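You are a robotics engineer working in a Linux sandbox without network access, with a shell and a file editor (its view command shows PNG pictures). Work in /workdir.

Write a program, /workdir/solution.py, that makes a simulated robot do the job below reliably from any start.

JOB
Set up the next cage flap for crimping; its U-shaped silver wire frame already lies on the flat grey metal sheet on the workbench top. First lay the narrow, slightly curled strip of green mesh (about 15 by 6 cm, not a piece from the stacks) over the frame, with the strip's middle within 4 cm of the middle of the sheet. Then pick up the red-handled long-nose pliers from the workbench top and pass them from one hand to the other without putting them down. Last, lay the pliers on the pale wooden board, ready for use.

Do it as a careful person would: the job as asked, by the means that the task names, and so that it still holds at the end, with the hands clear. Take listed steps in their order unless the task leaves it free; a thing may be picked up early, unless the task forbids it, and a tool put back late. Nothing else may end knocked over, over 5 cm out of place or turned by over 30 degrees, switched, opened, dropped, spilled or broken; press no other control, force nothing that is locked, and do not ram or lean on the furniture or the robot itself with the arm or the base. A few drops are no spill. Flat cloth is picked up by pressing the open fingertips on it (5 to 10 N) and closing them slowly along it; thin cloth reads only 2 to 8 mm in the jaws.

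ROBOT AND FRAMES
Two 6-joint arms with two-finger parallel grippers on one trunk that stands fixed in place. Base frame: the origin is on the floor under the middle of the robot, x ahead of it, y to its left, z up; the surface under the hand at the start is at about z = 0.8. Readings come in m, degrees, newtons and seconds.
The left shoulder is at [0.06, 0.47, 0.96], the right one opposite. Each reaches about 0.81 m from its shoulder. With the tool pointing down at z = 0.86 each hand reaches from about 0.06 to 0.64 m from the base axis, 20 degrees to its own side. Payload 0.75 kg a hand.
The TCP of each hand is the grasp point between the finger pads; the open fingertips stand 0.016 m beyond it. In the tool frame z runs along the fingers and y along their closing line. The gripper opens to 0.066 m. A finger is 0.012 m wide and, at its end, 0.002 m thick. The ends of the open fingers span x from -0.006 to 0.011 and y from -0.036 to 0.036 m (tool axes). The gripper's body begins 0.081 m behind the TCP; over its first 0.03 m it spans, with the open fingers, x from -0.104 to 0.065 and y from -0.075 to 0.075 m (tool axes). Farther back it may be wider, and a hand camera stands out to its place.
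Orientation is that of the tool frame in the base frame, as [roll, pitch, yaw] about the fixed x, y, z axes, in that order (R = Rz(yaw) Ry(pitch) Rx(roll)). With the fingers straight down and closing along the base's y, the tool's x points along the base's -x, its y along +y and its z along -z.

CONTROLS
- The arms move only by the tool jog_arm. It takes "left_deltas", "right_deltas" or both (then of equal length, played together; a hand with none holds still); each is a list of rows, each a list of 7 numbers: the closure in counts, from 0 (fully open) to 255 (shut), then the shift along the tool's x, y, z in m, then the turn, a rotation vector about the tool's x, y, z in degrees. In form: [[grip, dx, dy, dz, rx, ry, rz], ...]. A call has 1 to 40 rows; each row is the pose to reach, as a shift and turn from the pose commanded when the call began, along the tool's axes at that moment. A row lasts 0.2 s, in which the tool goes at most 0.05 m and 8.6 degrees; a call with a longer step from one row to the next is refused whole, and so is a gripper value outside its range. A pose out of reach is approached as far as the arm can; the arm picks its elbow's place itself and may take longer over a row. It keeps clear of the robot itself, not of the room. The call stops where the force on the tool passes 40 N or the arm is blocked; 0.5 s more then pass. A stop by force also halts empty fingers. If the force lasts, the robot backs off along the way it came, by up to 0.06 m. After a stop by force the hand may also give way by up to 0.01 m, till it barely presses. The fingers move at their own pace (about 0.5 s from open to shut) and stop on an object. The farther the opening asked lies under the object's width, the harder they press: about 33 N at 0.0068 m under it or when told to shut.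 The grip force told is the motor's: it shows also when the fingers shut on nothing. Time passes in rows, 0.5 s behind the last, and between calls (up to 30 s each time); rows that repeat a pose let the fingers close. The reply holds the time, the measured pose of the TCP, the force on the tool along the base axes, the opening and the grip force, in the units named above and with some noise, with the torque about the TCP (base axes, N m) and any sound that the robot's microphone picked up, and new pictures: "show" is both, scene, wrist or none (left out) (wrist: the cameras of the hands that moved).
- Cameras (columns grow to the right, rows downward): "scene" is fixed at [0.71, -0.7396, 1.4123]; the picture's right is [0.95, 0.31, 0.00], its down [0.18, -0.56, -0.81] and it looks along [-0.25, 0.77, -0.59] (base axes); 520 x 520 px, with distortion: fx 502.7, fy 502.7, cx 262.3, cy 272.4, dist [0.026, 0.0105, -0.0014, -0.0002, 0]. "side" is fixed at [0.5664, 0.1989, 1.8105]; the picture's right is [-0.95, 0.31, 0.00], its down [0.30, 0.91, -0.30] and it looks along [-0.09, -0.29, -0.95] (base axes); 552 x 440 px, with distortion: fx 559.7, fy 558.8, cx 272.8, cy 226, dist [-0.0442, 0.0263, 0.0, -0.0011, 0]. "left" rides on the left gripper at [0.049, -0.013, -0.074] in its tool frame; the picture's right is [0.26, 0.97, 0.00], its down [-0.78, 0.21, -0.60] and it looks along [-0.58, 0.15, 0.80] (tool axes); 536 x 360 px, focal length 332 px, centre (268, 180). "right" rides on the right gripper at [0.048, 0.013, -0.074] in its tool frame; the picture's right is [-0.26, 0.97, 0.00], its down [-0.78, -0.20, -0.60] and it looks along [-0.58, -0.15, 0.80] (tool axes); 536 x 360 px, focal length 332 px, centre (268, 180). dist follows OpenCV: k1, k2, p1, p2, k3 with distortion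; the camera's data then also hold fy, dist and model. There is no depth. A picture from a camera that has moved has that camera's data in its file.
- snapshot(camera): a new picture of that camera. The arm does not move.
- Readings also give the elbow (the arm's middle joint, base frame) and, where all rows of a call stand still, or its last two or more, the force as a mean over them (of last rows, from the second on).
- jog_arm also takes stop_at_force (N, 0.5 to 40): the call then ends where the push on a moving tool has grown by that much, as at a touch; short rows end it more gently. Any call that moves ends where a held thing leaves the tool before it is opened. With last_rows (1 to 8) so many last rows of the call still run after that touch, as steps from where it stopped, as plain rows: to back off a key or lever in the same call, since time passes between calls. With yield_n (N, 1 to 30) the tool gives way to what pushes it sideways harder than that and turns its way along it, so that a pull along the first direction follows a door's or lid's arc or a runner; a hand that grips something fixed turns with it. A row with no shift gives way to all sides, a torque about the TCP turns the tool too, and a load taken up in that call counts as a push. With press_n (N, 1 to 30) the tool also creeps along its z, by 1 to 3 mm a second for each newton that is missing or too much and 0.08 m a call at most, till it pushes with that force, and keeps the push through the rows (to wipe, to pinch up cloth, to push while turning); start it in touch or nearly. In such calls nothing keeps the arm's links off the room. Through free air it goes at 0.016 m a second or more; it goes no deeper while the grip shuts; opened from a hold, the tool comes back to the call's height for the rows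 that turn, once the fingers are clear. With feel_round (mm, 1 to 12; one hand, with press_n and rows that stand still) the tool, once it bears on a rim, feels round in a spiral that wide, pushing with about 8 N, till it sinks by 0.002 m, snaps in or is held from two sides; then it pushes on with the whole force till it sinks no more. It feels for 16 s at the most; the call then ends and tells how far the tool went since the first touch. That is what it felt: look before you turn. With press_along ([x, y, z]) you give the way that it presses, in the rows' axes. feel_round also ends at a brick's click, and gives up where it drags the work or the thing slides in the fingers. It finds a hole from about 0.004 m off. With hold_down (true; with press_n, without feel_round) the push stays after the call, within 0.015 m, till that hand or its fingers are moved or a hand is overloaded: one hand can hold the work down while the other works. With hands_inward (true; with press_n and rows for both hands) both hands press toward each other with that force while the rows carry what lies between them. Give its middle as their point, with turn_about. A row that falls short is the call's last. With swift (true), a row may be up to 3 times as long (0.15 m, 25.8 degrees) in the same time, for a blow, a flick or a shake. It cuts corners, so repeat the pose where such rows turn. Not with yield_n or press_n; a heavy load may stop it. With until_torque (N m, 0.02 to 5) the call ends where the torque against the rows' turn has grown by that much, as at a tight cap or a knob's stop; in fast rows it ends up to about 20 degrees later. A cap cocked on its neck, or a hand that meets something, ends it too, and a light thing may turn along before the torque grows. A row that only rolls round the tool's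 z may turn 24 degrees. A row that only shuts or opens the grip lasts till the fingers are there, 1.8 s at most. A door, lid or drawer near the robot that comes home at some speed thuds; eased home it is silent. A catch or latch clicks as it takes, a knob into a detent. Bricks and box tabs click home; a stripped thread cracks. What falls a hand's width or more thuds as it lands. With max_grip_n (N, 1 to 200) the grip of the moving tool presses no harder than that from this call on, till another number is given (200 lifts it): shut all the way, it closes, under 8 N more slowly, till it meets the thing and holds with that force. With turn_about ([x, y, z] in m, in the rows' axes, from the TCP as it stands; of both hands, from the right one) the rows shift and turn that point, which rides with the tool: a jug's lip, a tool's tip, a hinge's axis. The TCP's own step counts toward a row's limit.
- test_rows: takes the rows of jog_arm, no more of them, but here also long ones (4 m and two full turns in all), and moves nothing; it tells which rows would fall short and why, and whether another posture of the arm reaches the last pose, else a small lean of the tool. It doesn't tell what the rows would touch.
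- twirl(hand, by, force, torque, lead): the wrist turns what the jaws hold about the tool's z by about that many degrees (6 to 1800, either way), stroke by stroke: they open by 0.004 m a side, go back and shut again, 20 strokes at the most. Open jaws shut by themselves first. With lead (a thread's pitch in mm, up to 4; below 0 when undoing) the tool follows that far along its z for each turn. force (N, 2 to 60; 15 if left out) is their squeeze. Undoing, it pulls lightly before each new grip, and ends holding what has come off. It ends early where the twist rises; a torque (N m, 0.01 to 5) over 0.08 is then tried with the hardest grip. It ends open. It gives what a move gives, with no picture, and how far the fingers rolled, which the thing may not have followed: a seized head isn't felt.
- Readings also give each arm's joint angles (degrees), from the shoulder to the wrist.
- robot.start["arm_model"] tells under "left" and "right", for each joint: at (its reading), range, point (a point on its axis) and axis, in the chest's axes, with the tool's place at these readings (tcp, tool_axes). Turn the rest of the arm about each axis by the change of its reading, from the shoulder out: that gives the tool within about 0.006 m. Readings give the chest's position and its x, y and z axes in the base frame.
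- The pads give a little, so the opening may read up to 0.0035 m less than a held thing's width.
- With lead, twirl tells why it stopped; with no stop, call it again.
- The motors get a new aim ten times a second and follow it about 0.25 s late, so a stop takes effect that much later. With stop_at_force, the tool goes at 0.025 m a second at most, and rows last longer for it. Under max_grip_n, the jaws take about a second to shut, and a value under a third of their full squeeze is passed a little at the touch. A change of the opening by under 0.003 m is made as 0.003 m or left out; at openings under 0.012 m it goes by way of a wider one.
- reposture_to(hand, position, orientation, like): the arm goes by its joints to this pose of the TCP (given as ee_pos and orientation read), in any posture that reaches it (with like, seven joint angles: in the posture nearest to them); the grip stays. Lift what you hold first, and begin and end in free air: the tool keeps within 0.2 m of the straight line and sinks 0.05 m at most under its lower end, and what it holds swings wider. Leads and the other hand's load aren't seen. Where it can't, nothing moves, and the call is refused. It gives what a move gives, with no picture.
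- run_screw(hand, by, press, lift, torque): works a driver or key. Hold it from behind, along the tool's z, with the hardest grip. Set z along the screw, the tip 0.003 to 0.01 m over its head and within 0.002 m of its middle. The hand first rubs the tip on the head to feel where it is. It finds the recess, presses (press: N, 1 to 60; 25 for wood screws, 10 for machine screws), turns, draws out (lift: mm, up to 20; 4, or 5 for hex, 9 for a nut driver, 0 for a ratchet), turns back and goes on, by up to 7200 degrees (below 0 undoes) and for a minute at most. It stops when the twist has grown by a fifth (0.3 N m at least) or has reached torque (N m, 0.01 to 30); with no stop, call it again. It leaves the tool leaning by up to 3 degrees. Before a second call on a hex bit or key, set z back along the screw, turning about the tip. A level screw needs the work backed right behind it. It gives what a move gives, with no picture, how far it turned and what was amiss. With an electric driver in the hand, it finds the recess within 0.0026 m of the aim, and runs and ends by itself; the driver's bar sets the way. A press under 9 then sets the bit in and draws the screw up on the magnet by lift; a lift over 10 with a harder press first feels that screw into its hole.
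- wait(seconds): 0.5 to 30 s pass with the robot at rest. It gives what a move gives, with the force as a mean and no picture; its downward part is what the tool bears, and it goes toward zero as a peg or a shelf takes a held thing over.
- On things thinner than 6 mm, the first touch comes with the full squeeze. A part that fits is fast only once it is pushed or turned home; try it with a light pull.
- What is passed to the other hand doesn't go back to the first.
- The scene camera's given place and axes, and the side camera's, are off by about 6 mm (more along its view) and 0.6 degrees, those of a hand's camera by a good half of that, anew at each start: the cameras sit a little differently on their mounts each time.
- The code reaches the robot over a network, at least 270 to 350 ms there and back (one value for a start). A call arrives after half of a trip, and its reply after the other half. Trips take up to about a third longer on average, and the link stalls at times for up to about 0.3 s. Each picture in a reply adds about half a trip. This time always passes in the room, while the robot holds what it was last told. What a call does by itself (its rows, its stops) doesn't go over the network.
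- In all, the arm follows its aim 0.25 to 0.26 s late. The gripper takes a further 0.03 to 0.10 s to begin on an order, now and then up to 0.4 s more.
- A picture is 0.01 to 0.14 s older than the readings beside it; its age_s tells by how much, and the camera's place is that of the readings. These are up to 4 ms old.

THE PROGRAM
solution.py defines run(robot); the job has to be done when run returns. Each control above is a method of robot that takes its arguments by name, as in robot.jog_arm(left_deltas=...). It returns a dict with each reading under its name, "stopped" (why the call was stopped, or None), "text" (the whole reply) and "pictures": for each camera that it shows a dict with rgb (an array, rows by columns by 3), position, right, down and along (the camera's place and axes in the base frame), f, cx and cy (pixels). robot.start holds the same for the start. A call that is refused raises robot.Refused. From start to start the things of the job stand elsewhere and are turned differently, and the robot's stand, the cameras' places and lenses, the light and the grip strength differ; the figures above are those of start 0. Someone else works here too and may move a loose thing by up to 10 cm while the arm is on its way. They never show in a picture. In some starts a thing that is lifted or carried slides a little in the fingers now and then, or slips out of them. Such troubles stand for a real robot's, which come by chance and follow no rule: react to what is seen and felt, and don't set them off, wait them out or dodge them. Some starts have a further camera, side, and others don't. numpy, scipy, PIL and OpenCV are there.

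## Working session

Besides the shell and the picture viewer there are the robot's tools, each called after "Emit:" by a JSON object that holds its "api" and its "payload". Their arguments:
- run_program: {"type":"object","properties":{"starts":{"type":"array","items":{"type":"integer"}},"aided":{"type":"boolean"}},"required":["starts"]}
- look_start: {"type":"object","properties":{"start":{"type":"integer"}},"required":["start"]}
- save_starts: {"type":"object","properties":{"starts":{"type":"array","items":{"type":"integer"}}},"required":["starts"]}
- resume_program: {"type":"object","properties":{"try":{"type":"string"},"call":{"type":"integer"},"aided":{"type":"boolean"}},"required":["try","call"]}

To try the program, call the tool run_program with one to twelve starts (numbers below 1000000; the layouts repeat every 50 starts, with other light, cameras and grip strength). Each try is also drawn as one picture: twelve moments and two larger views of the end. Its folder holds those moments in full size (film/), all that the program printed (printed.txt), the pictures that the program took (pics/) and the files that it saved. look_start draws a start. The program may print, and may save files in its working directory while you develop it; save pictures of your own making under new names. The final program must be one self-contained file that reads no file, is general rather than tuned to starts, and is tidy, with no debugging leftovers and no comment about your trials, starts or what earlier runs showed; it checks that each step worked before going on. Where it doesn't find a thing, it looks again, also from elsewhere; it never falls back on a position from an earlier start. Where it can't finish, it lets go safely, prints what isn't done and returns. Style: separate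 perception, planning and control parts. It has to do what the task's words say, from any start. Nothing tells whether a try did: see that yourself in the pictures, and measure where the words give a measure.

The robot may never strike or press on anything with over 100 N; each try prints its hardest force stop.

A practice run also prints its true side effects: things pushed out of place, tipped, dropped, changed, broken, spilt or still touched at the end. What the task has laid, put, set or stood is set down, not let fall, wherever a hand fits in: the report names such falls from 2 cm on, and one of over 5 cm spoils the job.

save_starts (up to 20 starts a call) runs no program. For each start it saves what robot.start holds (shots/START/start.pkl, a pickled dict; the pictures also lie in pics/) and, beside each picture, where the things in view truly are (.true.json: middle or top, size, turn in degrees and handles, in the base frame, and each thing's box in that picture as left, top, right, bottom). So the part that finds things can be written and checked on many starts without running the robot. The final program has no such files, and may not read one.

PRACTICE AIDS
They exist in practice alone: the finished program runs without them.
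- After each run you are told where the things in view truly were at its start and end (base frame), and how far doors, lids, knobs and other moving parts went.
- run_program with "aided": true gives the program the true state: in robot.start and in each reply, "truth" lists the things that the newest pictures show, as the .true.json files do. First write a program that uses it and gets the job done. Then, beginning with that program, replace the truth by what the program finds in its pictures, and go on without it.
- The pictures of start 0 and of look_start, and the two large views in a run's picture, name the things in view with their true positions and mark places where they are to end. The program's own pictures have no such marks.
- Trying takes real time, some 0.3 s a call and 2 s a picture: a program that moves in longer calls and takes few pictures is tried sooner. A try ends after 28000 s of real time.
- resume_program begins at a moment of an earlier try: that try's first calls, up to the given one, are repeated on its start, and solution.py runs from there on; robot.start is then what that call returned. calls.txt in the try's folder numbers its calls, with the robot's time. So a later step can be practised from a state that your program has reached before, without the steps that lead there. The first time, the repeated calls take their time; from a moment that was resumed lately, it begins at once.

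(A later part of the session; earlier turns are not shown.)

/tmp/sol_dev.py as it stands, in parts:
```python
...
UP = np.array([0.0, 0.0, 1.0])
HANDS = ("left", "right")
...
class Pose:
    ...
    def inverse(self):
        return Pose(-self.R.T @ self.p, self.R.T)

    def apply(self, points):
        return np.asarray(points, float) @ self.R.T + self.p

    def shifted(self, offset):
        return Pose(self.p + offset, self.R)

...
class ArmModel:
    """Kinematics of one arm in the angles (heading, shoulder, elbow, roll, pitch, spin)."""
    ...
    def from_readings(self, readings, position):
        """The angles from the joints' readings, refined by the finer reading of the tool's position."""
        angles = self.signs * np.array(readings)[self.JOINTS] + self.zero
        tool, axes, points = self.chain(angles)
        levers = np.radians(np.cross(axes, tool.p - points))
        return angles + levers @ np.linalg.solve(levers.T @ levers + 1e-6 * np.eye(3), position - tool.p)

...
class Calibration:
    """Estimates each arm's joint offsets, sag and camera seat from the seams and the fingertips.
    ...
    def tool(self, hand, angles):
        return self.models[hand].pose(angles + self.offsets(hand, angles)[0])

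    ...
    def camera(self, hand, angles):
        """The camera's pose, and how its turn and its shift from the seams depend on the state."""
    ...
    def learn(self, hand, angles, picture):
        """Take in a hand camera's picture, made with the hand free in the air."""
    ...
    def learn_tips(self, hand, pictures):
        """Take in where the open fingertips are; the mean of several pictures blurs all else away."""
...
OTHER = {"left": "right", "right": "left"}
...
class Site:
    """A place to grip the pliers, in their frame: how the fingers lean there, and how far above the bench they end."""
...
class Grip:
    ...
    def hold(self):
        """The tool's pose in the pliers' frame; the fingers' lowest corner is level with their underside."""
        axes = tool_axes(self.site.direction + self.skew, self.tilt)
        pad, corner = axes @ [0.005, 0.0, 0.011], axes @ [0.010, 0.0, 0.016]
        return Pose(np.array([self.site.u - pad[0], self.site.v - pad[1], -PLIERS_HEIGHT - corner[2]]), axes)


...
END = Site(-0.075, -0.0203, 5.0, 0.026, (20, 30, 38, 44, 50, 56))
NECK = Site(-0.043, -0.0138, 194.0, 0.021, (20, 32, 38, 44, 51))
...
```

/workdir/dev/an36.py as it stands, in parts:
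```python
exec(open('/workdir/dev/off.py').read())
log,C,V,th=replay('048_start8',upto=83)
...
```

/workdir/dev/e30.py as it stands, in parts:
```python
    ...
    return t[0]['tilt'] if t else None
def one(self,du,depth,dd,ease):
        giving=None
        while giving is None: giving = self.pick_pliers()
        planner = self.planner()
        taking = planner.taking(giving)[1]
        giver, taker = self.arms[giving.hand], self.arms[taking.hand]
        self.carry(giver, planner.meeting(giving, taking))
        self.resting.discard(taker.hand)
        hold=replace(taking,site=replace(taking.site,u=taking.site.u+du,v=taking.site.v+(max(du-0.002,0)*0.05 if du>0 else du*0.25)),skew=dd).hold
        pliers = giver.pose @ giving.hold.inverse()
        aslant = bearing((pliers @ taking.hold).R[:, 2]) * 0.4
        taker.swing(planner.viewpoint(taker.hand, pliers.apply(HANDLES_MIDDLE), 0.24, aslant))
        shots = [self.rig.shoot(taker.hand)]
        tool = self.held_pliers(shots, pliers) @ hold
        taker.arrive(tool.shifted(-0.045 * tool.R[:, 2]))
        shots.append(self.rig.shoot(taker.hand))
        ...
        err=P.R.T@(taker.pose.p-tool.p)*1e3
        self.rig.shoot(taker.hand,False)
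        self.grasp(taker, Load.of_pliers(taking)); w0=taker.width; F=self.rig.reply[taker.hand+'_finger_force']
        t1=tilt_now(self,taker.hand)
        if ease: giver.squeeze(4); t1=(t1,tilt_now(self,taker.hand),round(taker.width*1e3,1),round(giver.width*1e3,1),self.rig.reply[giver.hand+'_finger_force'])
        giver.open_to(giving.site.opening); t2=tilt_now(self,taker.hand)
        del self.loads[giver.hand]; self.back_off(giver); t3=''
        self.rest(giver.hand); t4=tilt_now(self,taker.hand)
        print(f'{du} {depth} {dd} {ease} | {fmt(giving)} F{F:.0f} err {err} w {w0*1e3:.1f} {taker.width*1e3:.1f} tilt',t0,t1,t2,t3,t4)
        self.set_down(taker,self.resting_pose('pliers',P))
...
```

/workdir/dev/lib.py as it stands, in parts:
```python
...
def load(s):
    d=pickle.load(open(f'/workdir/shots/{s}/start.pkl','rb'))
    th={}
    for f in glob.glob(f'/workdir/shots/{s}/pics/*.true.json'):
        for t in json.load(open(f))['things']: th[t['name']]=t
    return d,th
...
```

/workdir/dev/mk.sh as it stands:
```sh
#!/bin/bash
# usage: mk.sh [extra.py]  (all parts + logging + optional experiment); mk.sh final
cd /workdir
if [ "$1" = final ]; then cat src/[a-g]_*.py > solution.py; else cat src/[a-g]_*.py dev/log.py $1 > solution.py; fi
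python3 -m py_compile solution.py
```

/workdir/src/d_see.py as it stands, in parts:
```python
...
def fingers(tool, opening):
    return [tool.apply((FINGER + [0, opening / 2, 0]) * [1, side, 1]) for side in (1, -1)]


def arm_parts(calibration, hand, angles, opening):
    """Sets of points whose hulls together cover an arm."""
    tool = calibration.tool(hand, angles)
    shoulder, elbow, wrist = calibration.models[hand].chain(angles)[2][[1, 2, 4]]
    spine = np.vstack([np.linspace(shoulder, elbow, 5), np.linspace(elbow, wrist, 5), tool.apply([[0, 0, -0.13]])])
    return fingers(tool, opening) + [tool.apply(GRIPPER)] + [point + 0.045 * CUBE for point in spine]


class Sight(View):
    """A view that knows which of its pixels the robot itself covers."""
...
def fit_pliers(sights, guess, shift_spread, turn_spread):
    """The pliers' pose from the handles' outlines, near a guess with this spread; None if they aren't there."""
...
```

Emit:
{"api": "run_program", "payload": {"starts": [8,22], "aided": true}}

```text
start 8: the program ran to its end; ended at 1202 s after 566 calls; force stops 0; side effects: nose pliers went back to the first hand; picture: runs/053_start8/film.png
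truly, at the start (base frame, m): curled fifteen by six centimetre mesh panel middle [0.292, -0.018, 0.807], turned 171.0 degrees; zinc sheet middle [0.41, -0.18, 0.801], turned -90.0 degrees; long-nose pliers middle [0.718, 0.076, 0.807], turned -177.0 degrees; cage base board middle [0.38, 0.2, 0.807], turned 0.0 degrees; wire frame middle [0.451, -0.159, 0.803], turned -90.0 degrees; bottle cap middle [0.589, -0.381, 0.995], turned -70.0 degrees; water bottle middle [0.589, -0.381, 0.899], turned -70.0 degrees; finished mesh flap middle [0.598, 0.344, 0.822], turned 138.0 degrees; finished mesh flap middle [0.597, 0.352, 0.829], turned 138.0 degrees; finished mesh flap middle [0.601, 0.346, 0.825], turned 137.0 degrees; finished mesh flap middle [0.602, 0.354, 0.836], turned 139.0 degrees; finished mesh flap middle [0.597, 0.356, 0.832], turned 134.0 degrees; finished mesh flap middle [0.594, 0.343, 0.812], turned 136.0 degrees; finished mesh flap middle [0.59, 0.349, 0.815], turned 135.0 degrees; finished mesh flap middle [0.592, 0.345, 0.808], turned 137.0 degrees; finished mesh flap middle [0.591, 0.361, 0.819], turned 131.0 degrees
truly, at the end (base frame, m): curled fifteen by six centimetre mesh panel middle [0.405, -0.168, 0.81], turned 0.0 degrees; zinc sheet middle [0.41, -0.18, 0.801], turned -90.0 degrees; long-nose pliers middle [0.364, 0.028, 0.807], turned 88.0 degrees; cage base board middle [0.38, 0.2, 0.807], turned 0.0 degrees; bottle cap middle [0.589, -0.381, 0.995], turned -70.0 degrees; wire frame middle [0.451, -0.159, 0.803], turned -90.0 degrees; water bottle middle [0.589, -0.381, 0.899], turned -70.0 degrees
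truly, parts that move: long-nose pliers handle turns from 0 (shut) to 30 (open) degrees: 0 at the start, 0 to 2 on the way, 0.8 at the end; row of wire ends turns from 0 (shut) to 100 (open) degrees: -0 at the start, -0 to -0 on the way, -0 at the end; row of wire tips turns from 0 (shut) to 120 (open) degrees: -0 at the start, -0 to -0 on the way, -0 at the end; row of wire tips turns from 0 (shut) to 120 (open) degrees: -0 at the start, -0 to -0 on the way, -0 at the end; row of wire ends turns from 0 (shut) to 100 (open) degrees: -0 at the start, -0 to -0 on the way, -0 at the end; row of wire tips turns from 0 (shut) to 120 (open) degrees: -0 at the start, -0 to -0 on the way, -0 at the end; row of wire tips turns from 0 (shut) to 120 (open) degrees: -0 at the start, -0 to -0 on the way, -0 at the end; row of wire ends turns from 0 (shut) to 100 (open) degrees: -0 at the start, -0 to -0 on the way, -0 at the end
0.006 0.007 -2 0 | [l NECK t44 k0.0] F21 err [-1.3 -0.3 -0.6] w 10.4 10.6 tilt 7 8 29  29
0.006 0.007 4 0 | [l NECK t44 k0.0] F22 err [-0.  -0.3  0.6] w 9.7 9.5 tilt 1 1 2  2
0.006 0.007 4 1 | [l NECK t44 k0.0] F21 err [-0.8 -0.  -0.1] w 11.2 10.6 tilt 1 (0, 0, 11.0, 11.2, 5.0) 19  19
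0.006 0.007 -8 0 | [l NECK t44 k0.0] F21 err [-0.7  0.6  0.2] w 11.0 10.6 tilt 1 1 28  28
0.006 0.007 -8 1 | [l NECK t44 k0.0] F21 err [ 0.9  1.8 -0.1] w 9.5 8.8 tilt 1 (1, 1, 9.5, 11.0, 5.2) 19  19
0.006 0.012 -2 1 | [l NECK t44 k0.0] F21 err [ 0.3 -0.   0.4] w 9.7 9.5 tilt 1 (1, 4, 9.7, 11.2, 4.4) 29  28
0.006 0.002 -2 1 | [l NECK t44 k0.0] F21 err [ 0.6  0.4 -0. ] w 10.6 10.6 tilt 1 (1, 1, 10.6, 11.0, 5.4) 1  1
0.0 0.009 0 1 | [l NECK t44 k0.0] F21 err [-0.9  1.1 -0.7] w 10.6 10.6 tilt 1 (1, 1, 10.6, 11.0, 6.4) 26  26
0 0.007 0 0 | [r END t44 k0.0] F20 err [ 0.1 -0.3  0.4] w 10.4 10.3 tilt 0 7 7  8
-0.004 0.007 0 0 | [r END t44 k0.0] F21 err [ 0.3 -1.9 -0.5] w 10.3 10.3 tilt 0 5 5  5
-0.004 0.007 6 1 | [r END t44 k0.0] F21 err [ 0.5 -0.8  1.9] w 10.6 10.3 tilt 0 (7, 9, 10.3, 11.5, 4.5) 10  10
-0.004 0.007 -6 1 | [r END t44 k0.0] F21 err [ 1.6  0.9 -1.6] w 11.0 10.4 tilt 0 (14, 15, 10.4, 11.9, 5.0) 17  17
-0.004 0.011 0 1 | [r END t44 k0.0] F21 err [ 0.7  0.1 -0.1] w 9.4 9.4 tilt 1 (18, 18, 9.4, 11.2, 5.4) 18  18

start 22: the program ran to its end; ended at 1107 s after 540 calls; force stops 2, the hardest at 40 N; side effects: nose pliers went back to the first hand; picture: runs/053_start22/film.png
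truly, at the start (base frame, m): curled fifteen by six centimetre mesh panel middle [0.427, -0.029, 0.807], turned 106.0 degrees; zinc sheet middle [0.46, -0.23, 0.801], turned -90.0 degrees; long-nose pliers middle [0.729, -0.002, 0.807], turned -139.0 degrees; cage base board middle [0.353, 0.202, 0.807], turned -68.0 degrees; wire frame middle [0.501, -0.209, 0.803], turned -90.0 degrees; bottle cap middle [0.639, -0.431, 0.995], turned -70.0 degrees
truly, at the end (base frame, m): curled fifteen by six centimetre mesh panel middle [0.447, -0.219, 0.81], turned 180.0 degrees; zinc sheet middle [0.46, -0.23, 0.801], turned -90.0 degrees; long-nose pliers middle [0.397, -0.026, 0.807], turned -94.0 degrees; cage base board middle [0.353, 0.202, 0.807], turned -68.0 degrees; wire frame middle [0.501, -0.209, 0.803], turned -90.0 degrees; bottle cap middle [0.639, -0.431, 0.995], turned -70.0 degrees
truly, parts that move: long-nose pliers handle turns from 0 (shut) to 30 (open) degrees: 0 at the start, 0 to 3.5 on the way, 3.2 at the end
0.006 0.007 -2 0 | [r NECK t44 k0.0] F20 err [-0.1 -0.1  0.3] w 10.7 10.5 tilt 1 1 18  18
0.006 0.007 4 0 | [r NECK t44 k0.0] F20 err [-1.8 -0.6 -1.3] w 10.7 10.0 tilt 1 1 29  29
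0.006 0.007 4 1 | [r NECK t44 k0.0] F20 err [-0.6 -1.6 -2.1] w 10.5 10.0 tilt 1 (1, 1, 10.3, 11.0, 4.8) 28  28
0.006 0.007 -8 0 | [r NECK t44 k0.0] F20 err [-0.4 -2.  -0.8] w 11.2 10.7 tilt 0 0 12  13
0.006 0.007 -8 1 | [r NECK t44 k0.0] F20 err [-0.1 -0.3 -2. ] w 11.0 10.5 tilt 1 (1, 2, 10.7, 11.0, 4.7) 27  28
0.006 0.012 -2 1 | [r NECK t44 k0.0] F20 err [-0.2 -0.4 -0.8] w 8.5 8.5 tilt 1 (1, 1, 8.5, 11.0, 5.7) 1  0
0.006 0.002 -2 1 | [r NECK t44 k0.0] F20 err [-0.7 -0.2 -0.8] w 10.7 10.7 tilt 1 (1, 1, 10.7, 11.0, 5.5) 1  1
0.0 0.009 0 1 | [r NECK t44 k0.0] F20 err [ 0.4  0.1 -0.1] w 10.5 10.7 tilt 1 (1, 1, 10.5, 11.0, 5.3) 27  27
(0, 0.007, 0, 0) the left hand was stopped: stopped in row 1 (left hand): the force on the tool passed its limit at 40 N (the readings are from after the stop); the commanded pose is now the measured one
(-0.004, 0.007, 0, 0) the left hand was stopped: stopped in row 1 (left hand): the force on the tool passed its limit at 40 N (the readings are from after the stop); the commanded pose is now the measured one
-0.004 0.007 6 1 | [l END t44 k0.0] F20 err [-0.8 -0.2  0.9] w 10.5 10.0 tilt 0 (8, 9, 10.3, 11.2, 4.8) 10  10
-0.004 0.007 -6 1 | [l END t44 k0.0] F20 err [ 1.1 -0.3 -0.6] w 10.0 9.7 tilt 0 (12, 13, 9.7, 11.5, 5.2) 13  13
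-0.004 0.011 0 1 | [l END t44 k0.0] F20 err [-0.2 -1.9 -0.1] w 10.0 10.0 tilt 1 (14, 14, 10.0, 11.2, 5.5) 14  14
```

```bash
cd /workdir && cat > dev/an38.py <<'E'
import re,sys
exec(open('/workdir/dev/off.py').read())
out=[]
for d in sorted(sum((glob.glob('/workdir/runs/'+a) for a in sys.argv[1:]),[])):
    log=pickle.load(open(d+'/log.pkl','rb'));st=log[0][2]
    M={h:ArmModel(st,h) for h in HANDS};C=Calibration(st,M);last=st;sh=[];Q=[]
    for i,(n,kw,r) in enumerate(log):
        if 'left_ee_pos' in r: last=r
        Q.append({h:(M[h].from_readings(last[h+'_joint angles'],last[h+'_ee_pos']),last[h+'_width']) for h in HANDS})
        if i<=75:
          for c,p in r['pictures'].items():
            if c in HANDS and Q[i][c][1]>0.06: C.learn(c,Q[i][c][0],p); sh.append((i,c,p))
    for h in HANDS: C.learn_tips(h,[p for i,c,p in sh if c==h and i<=24])
    def sight(i):
        (c,p),=log[i][2]['pictures'].items(); q=Q[i]; o=OTHER[c]
        v=Sight(p,C.camera(c,q[c][0])[0],fingers(C.tool(c,q[c][0]),q[c][1])+arm_parts(C,o,*q[o])); v.tool=C.tool(c,q[c][0]); v.i=i; v.cam=c
        v.truth=[t for t in log[i][2]['truth'] if t['name']=='long-nose pliers']; return v
    L=[l.strip() for l in open(d+'/printed.txt') if '|' in l]
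    I=[i for i,(n,kw,r) in enumerate(log) if kw.get('max_grip_n')==200 and r['left_width']<0.02 and r['right_width']<0.02 and not r['stopped']]
    for i,l in zip(I,L):
        S=[k for k in range(i) if log[k][0]=='snapshot'][-4:]; A=[k for k in range(i,min(i+14,len(log))) if log[k][0]=='snapshot']
        out.append((d[-11:],l,[sight(k) for k in (S[0],S[1],S[3],A[0],A[-1] if len(A)<5 else A[3])]))
        for v in out[-1][2]: v.tones=v.tones.astype(np.float16)
pickle.dump(out,open('/tmp/passes.pkl','wb')); print(len(out))
E
python3 dev/an38.py '052*' '053*'
cat > dev/an39.py <<'E'
exec(open('/workdir/dev/off.py').read())
out=pickle.load(open('/tmp/passes.pkl','rb')); rows=[]
for d,l,vs in out:
    for v in vs: v.tones=v.tones.astype(np.float32)
    far,mid,near,shut,after=vs
    site=END if 'NECK' in l else NECK
    a=l.split(); du,dep,dd=map(float,a[:3])
    g=Grip('left',replace(site,u=site.u+du),44,dd)
    G=near.tool.shifted(dep*UP)@g.hold.inverse()
    res=[]
    for S in ([near],[mid],[mid,near]):
        P=fit_pliers(S,G,0.005,2.0)
        if P is None: res.append(np.zeros(3)*np.nan); continue
        pad=P.inverse().apply(near.tool.apply([0.005,0,0.011])); res.append(pad*1e3)
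    rows.append((site==END,-res[0][2],f"{d} {' '.join(a[:4])} near {res[0]} mid {res[1]} both {res[2]} {l[l.index(' w '):]}"))
for r in sorted(rows,key=lambda r:r[:2]): print(r[2])
E
python3 dev/an39.py
```

```text
38
053_start22 -0.004 0.007 6 1 near [nan nan nan] mid [-46.5 -14.3  -8.8] both [nan nan nan]  w 10.5 10.0 tilt 0 (8, 9, 10.3, 11.2, 4.8) 10  10
053_start22 -0.004 0.007 -6 1 near [nan nan nan] mid [-44.2 -17.1 -10.6] both [-49.5 -19.5 -11. ]  w 10.0 9.7 tilt 0 (12, 13, 9.7, 11.5, 5.2) 13  13
053_start22 -0.004 0.011 0 1 near [nan nan nan] mid [-47.1 -16.7 -13.8] both [-43.6 -18.1  -9.2]  w 10.0 10.0 tilt 1 (14, 14, 10.0, 11.2, 5.5) 14  14
/053_start8 0 0.007 0 0 near [nan nan nan] mid [-44.8 -14.9  -7.1] both [-41.7 -14.1  -4.2]  w 10.4 10.3 tilt 0 7 7  8
/053_start8 -0.004 0.007 0 0 near [nan nan nan] mid [-48.1 -17.1  -7.9] both [-45.6 -16.4  -5. ]  w 10.3 10.3 tilt 0 5 5  5
/053_start8 -0.004 0.007 6 1 near [-50.5 -16.4  -4.5] mid [-47.2 -15.5  -5.7] both [-47.5 -15.4  -4.8]  w 10.6 10.3 tilt 0 (7, 9, 10.3, 11.5, 4.5) 10  10
/053_start8 -0.004 0.007 -6 1 near [nan nan nan] mid [-48.8 -14.6 -11. ] both [-46.3 -14.1  -6.7]  w 11.0 10.4 tilt 0 (14, 15, 10.4, 11.9, 5.0) 17  17
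/053_start8 -0.004 0.011 0 1 near [nan nan nan] mid [-48.3 -15.4 -15.8] both [nan nan nan]  w 9.4 9.4 tilt 1 (18, 18, 9.4, 11.2, 5.4) 18  18
/052_start8 0 0.0 0 | near [-75.1 -18.4   0.7] mid [-76.9 -18.8   1.3] both [-76.4 -18.6   1.4]  w 10.8 10.8 tilt 1 1 16 16 16
/052_start8 0 0.007 -5 | near [nan nan nan] mid [-77.7 -20.3 -10. ] both [-68.7 -21.6 -17.3]  w 8.5 8.5 tilt 1 1 2 2 2
/052_start8 0.003 0.005 4 | near [nan nan nan] mid [-74.7 -18.2  -2.8] both [-72.2 -18.1  -4.6]  w 11.5 10.8 tilt 1 1 19 19 19
053_start22 0.006 0.007 -2 0 near [-68.7 -20.1  -2.2] mid [-69.3 -18.9  -6.3] both [-68.8 -20.2  -2.6]  w 10.7 10.5 tilt 1 1 18  18
/052_start8 0.004 0.003 0 | near [-73.6 -20.   -1. ] mid [-73.4 -19.8  -1.3] both [-73.9 -19.9  -0.8]  w 10.8 10.6 tilt 1 1 3 3 4
/052_start7 0 0.007 0 | near [nan nan nan] mid [-78.4 -20.9  -6.2] both [-73.  -21.3 -10.5]  w 10.7 10.7 tilt 2 2 26 26 26
/052_start7 0 0.003 0 | near [-77.3 -20.8  -0.3] mid [-76.8 -21.2  -0.7] both [-77.2 -21.   -0.2]  w 10.7 10.7 tilt 1 1 1 1 1
/052_start7 0.004 0.007 0 | near [-71.2 -19.8  -6.4] mid [-73.4 -19.6  -4.5] both [-71.  -19.6  -5.6]  w 10.7 10.4 tilt 1 1 1 1 1
/052_start7 0.004 0.003 0 | near [nan nan nan] mid [-73.5 -20.6  -2.6] both [-69.9 -20.7  -6.8]  w 10.7 10.7 tilt 1 2 2 2 2
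/052_start7 0 0.0 0 | near [-76.6 -20.1  -0.9] mid [-76.8 -20.5   1.5] both [-73.9 -20.4  -1.7]  w 11.0 10.7 tilt 1 1 3 3 4
053_start22 0.006 0.002 -2 1 near [-69.3 -19.9  -3.6] mid [-68.  -19.8  -3.1] both [-67.8 -19.6  -4.1]  w 10.7 10.7 tilt 1 (1, 1, 10.7, 11.0, 5.5) 1  1
/052_start7 0.007 0.007 0 | near [-69.7 -19.8  -5.4] mid [-71.3 -20.   -4.5] both [-68.9 -20.1  -5.2]  w 10.7 10.4 tilt 1 1 1 1 0
/052_start7 0 0.007 -5 | near [nan nan nan] mid [-80.2 -18.8  -9.4] both [-77.3 -18.8 -11.7]  w 9.9 9.6 tilt 1 1 9 9 9
/052_start7 0.003 0.005 4 | near [-71.7 -21.2  -5.1] mid [-74.6 -21.6  -2.6] both [-73.7 -21.5  -3.3]  w 11.6 10.7 tilt 1 1 15 15 15
/052_start8 0 0.003 0 | near [nan nan nan] mid [-77.  -20.5  -1.1] both [-70.  -21.2  -6.5]  w 11.0 10.6 tilt 1 1 4 4 4
/053_start8 0.006 0.002 -2 1 near [-69.1 -18.6  -2.9] mid [-70.  -19.7  -0.8] both [-68.  -19.3  -2.5]  w 10.6 10.6 tilt 1 (1, 1, 10.6, 11.0, 5.4) 1  1
/052_start8 0.004 0.007 0 | near [-70.7 -20.1  -6.4] mid [-73.  -20.5  -5.7] both [-73.1 -20.3  -5.4]  w 10.8 10.8 tilt 1 1 1 1 1
053_start22 0.006 0.007 -8 0 near [-67.5 -21.3  -9.7] mid [-67.8 -22.1  -8.2] both [-66.6 -21.9  -9.7]  w 11.2 10.7 tilt 0 0 12  13
053_start22 0.0 0.009 0 1 near [-74.6 -19.9  -9.9] mid [-73.6 -19.8  -9.2] both [-71.6 -19.4 -10.8]  w 10.5 10.7 tilt 1 (1, 1, 10.5, 11.0, 5.3) 27  27
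053_start22 0.006 0.007 4 0 near [-71.  -20.5 -10.4] mid [-70.  -20.1  -8.5] both [-65.2 -19.1 -11.9]  w 10.7 10.0 tilt 1 1 29  29
053_start22 0.006 0.007 4 1 near [-71.1 -21.9 -11.1] mid [-69.1 -21.3  -9.3] both [-64.8 -20.3 -12.7]  w 10.5 10.0 tilt 1 (1, 1, 10.3, 11.0, 4.8) 28  28
053_start22 0.006 0.007 -8 1 near [-66.9 -19.  -11.6] mid [-68.5 -20.4  -8.8] both [-65.6 -19.8 -11.7]  w 11.0 10.5 tilt 1 (1, 2, 10.7, 11.0, 4.7) 27  28
053_start22 0.006 0.012 -2 1 near [-67.5 -22.7 -15.2] mid [-68.7 -21.  -13.6] both [-63.  -20.3 -17.1]  w 8.5 8.5 tilt 1 (1, 1, 8.5, 11.0, 5.7) 1  0
/053_start8 0.006 0.007 -2 0 near [nan nan nan] mid [-73.2 -19.8  -5.5] both [-66.8 -19.9 -11.4]  w 10.4 10.6 tilt 7 8 29  29
/053_start8 0.006 0.007 4 0 near [nan nan nan] mid [-70.8 -20.7  -7.5] both [-66.7 -20.4 -12.6]  w 9.7 9.5 tilt 1 1 2  2
/053_start8 0.006 0.007 4 1 near [nan nan nan] mid [-72.4 -20.3  -5.6] both [-70.5 -20.2  -6.9]  w 11.2 10.6 tilt 1 (0, 0, 11.0, 11.2, 5.0) 19  19
/053_start8 0.006 0.007 -8 0 near [nan nan nan] mid [-70.7 -18.9  -6.8] both [-67.6 -19.   -9.1]  w 11.0 10.6 tilt 1 1 28  28
/053_start8 0.006 0.007 -8 1 near [nan nan nan] mid [-69.5 -19.6 -11. ] both [-67.6 -19.3 -14.9]  w 9.5 8.8 tilt 1 (1, 1, 9.5, 11.0, 5.2) 19  19
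/053_start8 0.006 0.012 -2 1 near [nan nan nan] mid [-70.3 -20.6 -10.3] both [-70.  -20.3 -10.8]  w 9.7 9.5 tilt 1 (1, 4, 9.7, 11.2, 4.4) 29  28
/053_start8 0.0 0.009 0 1 near [nan nan nan] mid [-77.  -19.4  -9.6] both [-76.1 -19.2 -11.1]  w 10.6 10.6 tilt 1 (1, 1, 10.6, 11.0, 6.4) 26  26
```

```bash
cd /workdir && python3 - <<'E'
import re
s=open('dev/e30.py').read()
s=re.sub(r'VARIANTS=.*','''N0,E0=NECK,END
SETS={'A':(N0,replace(E0,u=-0.072,v=-0.0204,direction=3.0)),
'B':(replace(N0,u=-0.039,v=-0.013,direction=196.0),replace(E0,u=-0.066,v=-0.0198,direction=6.0)),
'H':(Site(0.011,0.0,180.0,0.034,N0.tilts,widths=(0.011,0.026),lift=0.0015),replace(E0,u=-0.047,v=-0.0158,direction=14.0,opening=0.021)),
'P':(Site(0.002,0.0,180.0,0.036,N0.tilts,widths=(0.011,0.026)),replace(E0,u=-0.047,v=-0.0158,direction=14.0,opening=0.021))}
VARIANTS=[('A',0.003,0),('H',0.003,0),('B',0.003,0),('P',0.003,0),('A',0.003,4),('H',0.006,5),('B',0.003,4),('P',0.0,-5),('A',0.003,-4),('H',0.0,5),('B',0.003,-4),('P',0.006,-5)]''',s)
s=s.replace('def one(self,du,depth,dd,ease):','def one(self,key,depth,dd):\n        global NECK,END\n        NECK,END=SETS[key]; du=ease=0').replace('{du} {depth}','{key} {depth}')
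s=s.replace("F{F:.0f} err","gw{gw*1e3:.1f} F{F:.0f} err").replace("        self.resting.discard(taker.hand)","        self.resting.discard(taker.hand); gw=giver.width")
open('dev/e30.py','w').write(s)
E
dev/mk.sh dev/e30.py
```

```text
(no output)
```

Emit:
{"api": "run_program", "payload": {"starts": [8,22], "aided": true}}

```text
start 8: the program ran to its end; ended at 1078 s after 490 calls; force stops 0; side effects: nose pliers went back to the first hand; picture: runs/054_start8/film.png
truly, at the start (base frame, m): curled fifteen by six centimetre mesh panel middle [0.292, -0.018, 0.807], turned 171.0 degrees; zinc sheet middle [0.41, -0.18, 0.801], turned -90.0 degrees; long-nose pliers middle [0.718, 0.076, 0.807], turned -177.0 degrees; cage base board middle [0.38, 0.2, 0.807], turned 0.0 degrees; wire frame middle [0.451, -0.159, 0.803], turned -90.0 degrees; bottle cap middle [0.589, -0.381, 0.995], turned -70.0 degrees; water bottle middle [0.589, -0.381, 0.899], turned -70.0 degrees; finished mesh flap middle [0.598, 0.344, 0.822], turned 138.0 degrees; finished mesh flap middle [0.597, 0.352, 0.829], turned 138.0 degrees; finished mesh flap middle [0.601, 0.346, 0.825], turned 137.0 degrees; finished mesh flap middle [0.602, 0.354, 0.836], turned 139.0 degrees; finished mesh flap middle [0.597, 0.356, 0.832], turned 134.0 degrees; finished mesh flap middle [0.594, 0.343, 0.812], turned 136.0 degrees; finished mesh flap middle [0.59, 0.349, 0.815], turned 135.0 degrees; finished mesh flap middle [0.592, 0.345, 0.808], turned 137.0 degrees; finished mesh flap middle [0.591, 0.361, 0.819], turned 131.0 degrees
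truly, at the end (base frame, m): curled fifteen by six centimetre mesh panel middle [0.406, -0.17, 0.81], turned -1.0 degrees; zinc sheet middle [0.41, -0.18, 0.801], turned -90.0 degrees; long-nose pliers middle [0.365, 0.037, 0.807], turned 81.0 degrees; cage base board middle [0.38, 0.2, 0.807], turned 0.0 degrees; bottle cap middle [0.589, -0.381, 0.995], turned -70.0 degrees; wire frame middle [0.451, -0.159, 0.803], turned -90.0 degrees; water bottle middle [0.589, -0.381, 0.899], turned -70.0 degrees
truly, parts that move: long-nose pliers handle turns from 0 (shut) to 30 (open) degrees: 0 at the start, 0 to 1 on the way, 0 at the end; row of wire ends turns from 0 (shut) to 100 (open) degrees: -0 at the start, -0 to -0 on the way, -0 at the end; row of wire tips turns from 0 (shut) to 120 (open) degrees: -0 at the start, -0 to -0 on the way, 0 at the end; row of wire tips turns from 0 (shut) to 120 (open) degrees: -0 at the start, -0 to -0 on the way, -0 at the end; row of wire ends turns from 0 (shut) to 100 (open) degrees: -0 at the start, -0 to -0 on the way, -0 at the end; row of wire tips turns from 0 (shut) to 120 (open) degrees: -0 at the start, -0 to -0 on the way, -0 at the end; row of wire tips turns from 0 (shut) to 120 (open) degrees: -0 at the start, -0 to -0 on the way, -0 at the end; row of wire ends turns from 0 (shut) to 100 (open) degrees: -0 at the start, -0 to -0 on the way, -0 at the end
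A 0.003 0 0 | [l NECK t44 k0.0] gw10.3 F21 err [ 0.4 -0.4 -0.4] w 10.6 10.6 tilt 1 1 1  1
('H', 0.003, 0) the pliers' handles did not show in the other hand
B 0.003 0 0 | [l NECK t44 k0.0] gw10.4 F20 err [ 0.2 -1.3  0.3] w 10.6 10.6 tilt 1 1 2  2
('P', 0.003, 0) the pliers' handles did not show in the other hand
A 0.003 4 0 | [l NECK t44 k0.0] gw10.4 F21 err [0.5 0.7 0.6] w 11.2 10.4 tilt 1 1 2  3
('H', 0.006, 5) the pliers' handles did not show in the other hand
B 0.003 4 0 | [l NECK t44 k0.0] gw10.3 F21 err [-0.6 -1.   0.2] w 11.2 10.8 tilt 1 1 3  3
('P', 0.0, -5) the right hand reads 0 mm on the pliers
A 0.003 -4 0 | [l NECK t44 k0.0] gw10.4 F21 err [-0.5  0.4 -0.3] w 11.2 10.6 tilt 1 1 4  4
('H', 0.0, 5) the left hand was stopped: stopped in row 2 (right hand): the held thing left the tool; the commanded pose is now the measured one
B 0.003 -4 0 | [l NECK t44 k0.0] gw10.3 F21 err [ 0.  -0.1 -1.6] w 11.0 10.8 tilt 1 1 1  1
P 0.006 -5 0 | [l NECK t44 k0.0] gw14.6 F21 err [ 0.3 -0.7 -1.8] w 12.2 10.3 tilt 30 31 29  29

start 22: the program ran to its end; ended at 515 s after 200 calls; force stops 0; side effects: none; picture: runs/054_start22/film.png
truly, at the start (base frame, m): curled fifteen by six centimetre mesh panel middle [0.427, -0.029, 0.807], turned 106.0 degrees; zinc sheet middle [0.46, -0.23, 0.801], turned -90.0 degrees; long-nose pliers middle [0.729, -0.002, 0.807], turned -139.0 degrees; cage base board middle [0.353, 0.202, 0.807], turned -68.0 degrees; wire frame middle [0.501, -0.209, 0.803], turned -90.0 degrees; bottle cap middle [0.639, -0.431, 0.995], turned -70.0 degrees
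truly, at the end (base frame, m): curled fifteen by six centimetre mesh panel middle [0.447, -0.218, 0.81], turned -180.0 degrees; zinc sheet middle [0.46, -0.23, 0.801], turned -90.0 degrees; long-nose pliers middle [0.743, 0.012, 0.807], turned -140.0 degrees; cage base board middle [0.353, 0.202, 0.807], turned -68.0 degrees; wire frame middle [0.501, -0.209, 0.803], turned -90.0 degrees; bottle cap middle [0.639, -0.431, 0.995], turned -70.0 degrees
truly, parts that move: long-nose pliers handle turns from 0 (shut) to 30 (open) degrees: 0 at the start, 0 to 0 on the way, 0 at the end; row of wire tips turns from 0 (shut) to 120 (open) degrees: -0 at the start, -0 to -0 on the way, -0 at the end; row of wire tips turns from 0 (shut) to 120 (open) degrees: -0 at the start, -0 to -0 on the way, -0 at the end; row of wire tips turns from 0 (shut) to 120 (open) degrees: -0 at the start, -0 to -0 on the way, -0 at the end; row of wire tips turns from 0 (shut) to 120 (open) degrees: -0 at the start, -0 to -0 on the way, -0 at the end; row of wire tips turns from 0 (shut) to 120 (open) degrees: -0 at the start, -0 to -0 on the way, -0 at the end; row of wire tips turns from 0 (shut) to 120 (open) degrees: -0 at the start, -0 to -0 on the way, -0 at the end; row of wire tips turns from 0 (shut) to 120 (open) degrees: -0 at the start, -0 to -0 on the way, -0 at the end
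('A', 0.003, 0) the right hand was stopped: stopped in row 3 (right hand): the held thing left the tool; the commanded pose is now the measured one
('H', 0.003, 0) the pliers lie out of reach
('B', 0.003, 0) the pliers lie out of reach
('P', 0.003, 0) the pliers lie out of reach
('A', 0.003, 4) the pliers lie out of reach
('H', 0.006, 5) the pliers lie out of reach
('B', 0.003, 4) the pliers lie out of reach
('P', 0.0, -5) the pliers lie out of reach
('A', 0.003, -4) the pliers lie out of reach
('H', 0.0, 5) the pliers lie out of reach
('B', 0.003, -4) the pliers lie out of reach
('P', 0.006, -5) the pliers lie out of reach
```

```bash
cd /workdir && awk '$1>=48 || $1=="!"' runs/054_start22/notes.txt | cut -c1-200 | head -42; cat dev/tug.sh
```

```text
48 set_down r (0.449,-0.221,0.817 y180 t0) -> None 
49 swing (0.356,-0.256,1.015 y-149 t0) -> None err [-0.8 -0.7 -4.3] dz 4.3 1.1 F [13.9, 9.0, 2.5] e85 p82
50 search [1] . -> <(0.461,-0.233,0.802 y0 t0) 0.6807> sheet_cue
50 search [1] . -> <(0.444,-0.221,0.809 y0 t0) 0.7894> mesh_cue
50 strip_is_laid -> True 
51 swing (0.240,-0.330,1.080 y180 t10) -> None err [ 2.  -0.4 -1.1] dz 1.5 0.6 F [10.0, 9.0, 4.6] e95 p101
52 swing (0.266,0.241,1.009 y137 t0) -> None err [1.7 0.8 1.6] dz -1.6 0.7 F [-7.9, 9.4, -4.3] e98 p80
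53 search [1] . -> <(0.354,0.201,0.815 y112 t0) 0.7681> board_cue
54 swing (0.220,0.380,1.080 y180 t10) -> None err [ 0.4 -1.1  0. ] dz 0.0 0.6 F [9.4, -5.8, 6.1] e101 p104
55 swing (0.593,-0.069,0.895 y-145 t40) -> None err [8.2 1.8 5.3] dz -9.4 1.3 F [-17.7, -13.4, 1.2] e51 p34
56 search [1] . -> <(0.723,-0.023,0.807 y-138 t0) 0.8352> red_cue
56 measure_pliers [1] -> (0.718,-0.026,0.807 y-139 t0) 
56 choose_hand -> <Move 12.8 [r (0.038, 0.0) t57 k0] (0.672,-0.066,0.807 y-139 t0) .> 
56 measure_pliers [1] -> (0.717,-0.027,0.807 y-139 t0) 
57 swing (0.589,-0.098,0.902 y-139 t40) -> None err [6.1 0.3 8. ] dz -10.1 0.7 F [22.1, 16.2, -2.5] e58 p32
58 measure_pliers [2] -> (0.717,-0.026,0.807 y-139 t0) 
58 last_look [r (0.038, 0.0) t57 k0] . -> Move 12.7 [r (0.038, 0.0) t54 k0] (0.671,-0.065,0.807 y-139 t0) 
60 swing (0.667,-0.069,0.844 y-139 t54) -> None err [1.9 0.1 0.2] dz -1.6 0.4 F [-21.2, -10.2, 6.4] e40 p18
61 trace [1] 0.004 -> None err [ 0.3 -0.5  0.7] dz -0.7 0.2 F [24.2, 11.2, -9.7] e47 p15
62 trace [1] 0.004 -> None err [ 1.6 -1.   0.2] dz -1.4 0.3 F [-22.5, -12.1, 6.0] e42 p16
63 trace [1] 0.004 -> None err [ 0.4 -1.3 -0.4] dz -0.1 0.3 F [-26.5, -13.6, 6.0] e36 p18
64 trace [1] 0.004 -> None err [-0.1  0.1 -0.2] dz 0.2 0.6 F [-28.4, -16.6, 6.5] e30 p21
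65 trace [1] 0.004 -> None err [0.1 0.3 0.1] dz -0.1 0.2 F [-30.5, -16.3, 6.4] e25 p23
66 squeeze 7 -> None w9.5 z819.3
   ! 67 jog_arm ['stopped in row 3 (right hand): the held thing left the tool; the commanded pose is now the measured one']
67 trace [12] 0.008 RAISED the right hand was stopped: stopped in row 3 (right hand): the held thing left the tool; the commanded pose is now the measured one
70 trace [2] 0.008 -> None err [ 4.6 -0.4  3.3] dz -5.6 0.4 F [25.1, 15.1, -6.2] e47 p21
72 trace [2] 0.008 -> None err [ 2.7 -0.5  2.9] dz -4.0 0.5 F [20.8, 12.8, -4.1] e56 p24
73 swing (0.240,-0.330,1.080 y180 t10) -> None err [ 1.6 -1.7 -5.2] dz 5.4 1.7 F [11.5, 5.9, 4.9] e95 p101
74 swing (0.585,-0.074,0.895 y-145 t40) -> None err [7.4 1.  4. ] dz -7.9 1.2 F [-18.2, -13.9, 2.9] e55 p33
75 search [1] . -> <(0.734,-0.005,0.807 y-142 t0) 0.828> red_cue
76 swing (0.613,-0.051,0.895 y-145 t40) -> None err [1.2 0.1 0.9] dz -1.5 0.3 F [-25.3, -19.3, -0.2] e37 p40
77 search [1] . -> <(0.733,-0.005,0.807 y-142 t0) 0.8468> red_cue
77 measure_pliers [1] -> (0.731,-0.009,0.807 y-139 t0) 
78 swing (0.271,0.080,0.961 y-114 t20) -> None err [ 2.  -1.5 10. ] dz -10.1 0.7 F [8.7, 25.4, 0.0] e47 p66
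79 search [1] . -> <(0.350,0.197,0.815 y110 t0) 0.7047> board_cue
80 swing (0.240,-0.330,1.080 y180 t10) -> None err [ 3.4 -0.4 -6.4] dz 6.9 1.9 F [10.9, 8.2, 5.5] e94 p101
81 swing (0.532,0.132,0.982 y148 t30) -> None err [7.1 1.5 9.8] dz -12.1 1.7 F [-16.5, 12.0, -3.0] e61 p52
82 search [1] . -> <(0.728,-0.007,0.807 y-145 t0) 0.6023> red_cue
82 measure_pliers [1] -> (0.732,-0.012,0.807 y-139 t0) 
82 choose_hand -> <Move inf [l END t38 k0.0] None .> 
83 swing (0.220,0.380,1.080 y180 t10) -> None err [-0.5 -0.4 -1.9] dz 1.8 1.1 F [10.4, -5.7, 6.1] e101 p104
for r in runs/$1*; do echo == $r; awk '/last_look/{f=1} f' $r/notes.txt | grep -v 'stops so far: [0-9], the hardest at 40 N..$' | grep -B1 -A1 -E 'squeeze (5|7|10|14) |last_look' | grep -v -E '^--|swing|measure|trace .2. 0.008' | head -${2:-19} | cut -c1-125; done
```

```bash
cd /workdir && for r in runs/045* runs/046* runs/047* runs/053_start22 runs/054_start22; do echo == $r; grep -E -A1 'last_look \[. \(0.0[2-4]|squeeze (5|7) ' $r/notes.txt | grep -v -E '^--|swing' | cut -c1-135 | head -14; done
```

```text
== runs/045_start11
63 last_look [l (0.028, 0.0) t54 k10] . -> Move 13.3 [l (0.041, 0.0) t50 k10] (0.645,0.071,0.807 y140 t0) 
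79 last_look [l (0.035, 0.0) t57 k10] . -> Move 13.0 [l (0.035, 0.0) t57 k10] (0.645,0.058,0.807 y148 t0) 
98 last_look [l (0.041, 0.0) t57 k0] . -> Move 13.2 [l (0.041, 0.0) t57 k0] (0.649,0.059,0.807 y147 t0) 
   ! 99 jog_arm ['stops so far: 1, the hardest at 40 N']
== runs/045_start36
59 last_look [r (0.041, 0.0) t57 k-20] . -> Move 13.4 [r (0.041, 0.0) t57 k-20] (0.676,-0.110,0.807 y-132 t0) 
75 last_look [r (0.041, 0.0) t57 k-10] . -> Move 13.3 [r (0.035, 0.0) t57 k-20] (0.672,-0.099,0.807 y-137 t0) 
== runs/045_start61
56 last_look [l (0.028, 0.0) t54 k10] . -> Move 12.8 [l (0.028, 0.0) t54 k10] (0.641,0.069,0.807 y140 t0) 
79 last_look [l (0.035, 0.0) t57 k10] . -> Move 13.1 [l (0.035, 0.0) t57 k10] (0.644,0.055,0.807 y150 t0) 
== runs/045_start86
57 last_look [r (0.041, 0.0) t57 k-20] . -> Move 13.5 [r (0.041, 0.0) t57 k-20] (0.678,-0.109,0.807 y-131 t0) 
73 last_look [r (0.035, 0.0) t57 k-40] . -> Move inf [r END t38 k0.0] None 
86 last_look [r (0.035, 0.0) t57 k-40] . -> Move 16.4 [r (0.041, 0.0) t57 k-40] (0.684,-0.111,0.807 y-141 t0) 
== runs/046_start23
31 last_look [r (0.028, 0.0) t50 k0.0] . -> Move 4.0 [r (0.011, 0.0) t44 k10] (0.607,-0.096,0.807 y-165 t0) 
66 squeeze 5 -> None w8.6 z820.3
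68 trace [1] 0.005 -> None err [-31.1   9.7  13.2] dz 18.9 2.8 F [9.3, 4.1, -15.3] e58 p-0
93 squeeze 5 -> None w0.2 z898.3
97 trace [2] 0.008 -> None err [  8.6 -11.   -0.3] dz -6.6 4.0 F [11.4, 10.1, -8.4] e75 p-7
121 squeeze 5 -> None w0.0 z822.9
125 trace [2] 0.008 -> None err [ 2.7 -1.   0.7] dz -2.7 0.2 F [18.2, 10.3, -7.4] e54 p26
162 squeeze 5 -> None w11.4 z824.7
164 trace [1] 0.005 -> None err [3.7 0.8 1.6] dz -4.0 0.3 F [13.6, 10.2, -12.2] e59 p13
207 squeeze 5 -> None w8.3 z821.2
   ! 209 jog_arm ["right hand out of reach, approached as far as the arm can: row 1 (row 1: the arm can't take that pose from this post
238 squeeze 5 -> None w11.7 z818.8
240 trace [1] 0.005 -> None err [ 2.2 -0.4  1.8] dz -2.8 0.6 F [14.2, 12.4, -10.6] e57 p24
284 squeeze 5 -> None w11.8 z821.7
== runs/046_start28
31 last_look [r (0.028, 0.0) t50 k0.0] . -> Move 4.0 [r (0.011, 0.0) t50 k10] (0.607,-0.096,0.807 y-165 t0) 
== runs/046_start30
31 last_look [r (0.028, 0.0) t50 k0.0] . -> Move 1.8 [r NECK t51 k0.0] None 
81 squeeze 5 -> None w0.0 z819.9
85 trace [2] 0.008 -> None err [-2.3 -1.6  1.1] dz 1.4 0.5 F [16.4, 8.6, -9.1] e79 p24
123 squeeze 5 -> None w9.0 z817.4
   ! 125 jog_arm ['stopped in row 3 (right hand): the held thing left the tool; the commanded pose is now the measured one']
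169 squeeze 5 -> None w11.3 z817.3
171 trace [1] 0.005 -> None err [ 1.6 -0.3  2.6] dz -2.7 0.5 F [19.5, 8.4, -11.6] e65 p26
228 squeeze 5 -> None w12.8 z816.2
230 trace [1] 0.005 -> None err [ 0.5 -0.7  1.3] dz -1.1 0.2 F [17.4, 9.6, -11.3] e80 p14
288 squeeze 5 -> None w12.5 z817.4
290 trace [1] 0.005 -> None err [3.7 1.6 2.4] dz -4.4 0.4 F [17.8, 10.0, -4.5] e76 p12
334 squeeze 5 -> None w11.9 z822.0
336 trace [1] 0.005 -> None err [ 1.8 -0.6  1.9] dz -2.5 0.1 F [20.1, 11.9, -8.8] e70 p8
396 squeeze 5 -> None w0.0 z840.7
== runs/047_start61
57 last_look [l (0.028, 0.0) t54 k10] . -> Move 14.4 [l (0.038, 0.0) t50 k10] (0.704,0.019,0.807 y140 t0) 
65 squeeze 5 -> None w9.6 z819.0
   ! 67 jog_arm ['stops so far: 1, the hardest at 40 N', 'stopped in row 4 (left hand): the force on the tool passed its limit at 40 N 
75 last_look [l (0.033, 0.0) t54 k0] . -> Move 12.7 [l (0.033, 0.0) t54 k0] (0.658,0.055,0.807 y140 t0) 
   ! 76 jog_arm ['stops so far: 1, the hardest at 40 N']
83 squeeze 7 -> None w10.3 z821.5
   ! 84 jog_arm ['stops so far: 1, the hardest at 40 N', 'stopped in row 11 (left hand): the held thing left the tool; the commanded po
== runs/047_start67
60 last_look [r (0.043, 0.0) t57 k0] . -> Move 13.8 [r (0.043, 0.0) t57 k0] (0.662,-0.036,0.807 y-152 t0) 
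68 squeeze 7 -> None w8.5 z820.0
69 trace [12] 0.008 -> None err [-4.2  0.1 -0.7] dz 3.5 0.7 F [20.1, 16.9, -9.0] e47 p22
== runs/047_start72
60 last_look [r (0.038, 0.0) t57 k0] . -> Move 12.8 [r (0.038, 0.0) t57 k0] (0.672,-0.064,0.807 y-139 t0) 
68 squeeze 7 -> None w9.4 z821.5
69 trace [12] 0.008 -> None err [-2.4  0.6 -0.5] dz 2.1 0.6 F [24.7, 14.8, -10.3] e47 p23
== runs/047_start86
61 last_look [r (0.038, 0.0) t57 k-20] . -> Move 15.2 [r (0.033, 0.0) t57 k-30] (0.734,-0.050,0.807 y-141 t0) 
75 squeeze 5 -> None w8.7 z820.0
77 trace [2] 0.008 -> None err [-3.8 -0.4 -0.5] dz 3.5 0.6 F [23.6, 9.9, -7.4] e46 p16
82 last_look [r (0.047, 0.0) t57 k0] . -> Move 13.7 [r (0.043, 0.0) t57 k0] (0.694,-0.084,0.807 y-138 t0) 
90 squeeze 7 -> None w8.4 z821.0
91 trace [12] 0.008 -> None err [-0.9 -1.   1. ] dz -0.0 0.2 F [25.1, 11.9, -8.8] e45 p27
== runs/053_start22
57 last_look [r (0.038, 0.0) t54 k0] . -> Move 12.7 [r (0.038, 0.0) t54 k0] (0.671,-0.064,0.807 y-139 t0) 
65 squeeze 7 -> None w9.0 z819.2
66 trace [12] 0.008 -> None err [-5.6  0.3 -1.3] dz 4.9 0.6 F [24.5, 13.5, -9.4] e47 p23
== runs/054_start22
58 last_look [r (0.038, 0.0) t57 k0] . -> Move 12.7 [r (0.038, 0.0) t54 k0] (0.671,-0.065,0.807 y-139 t0) 
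66 squeeze 7 -> None w9.5 z819.3
   ! 67 jog_arm ['stopped in row 3 (right hand): the held thing left the tool; the commanded pose is now the measured one']
```

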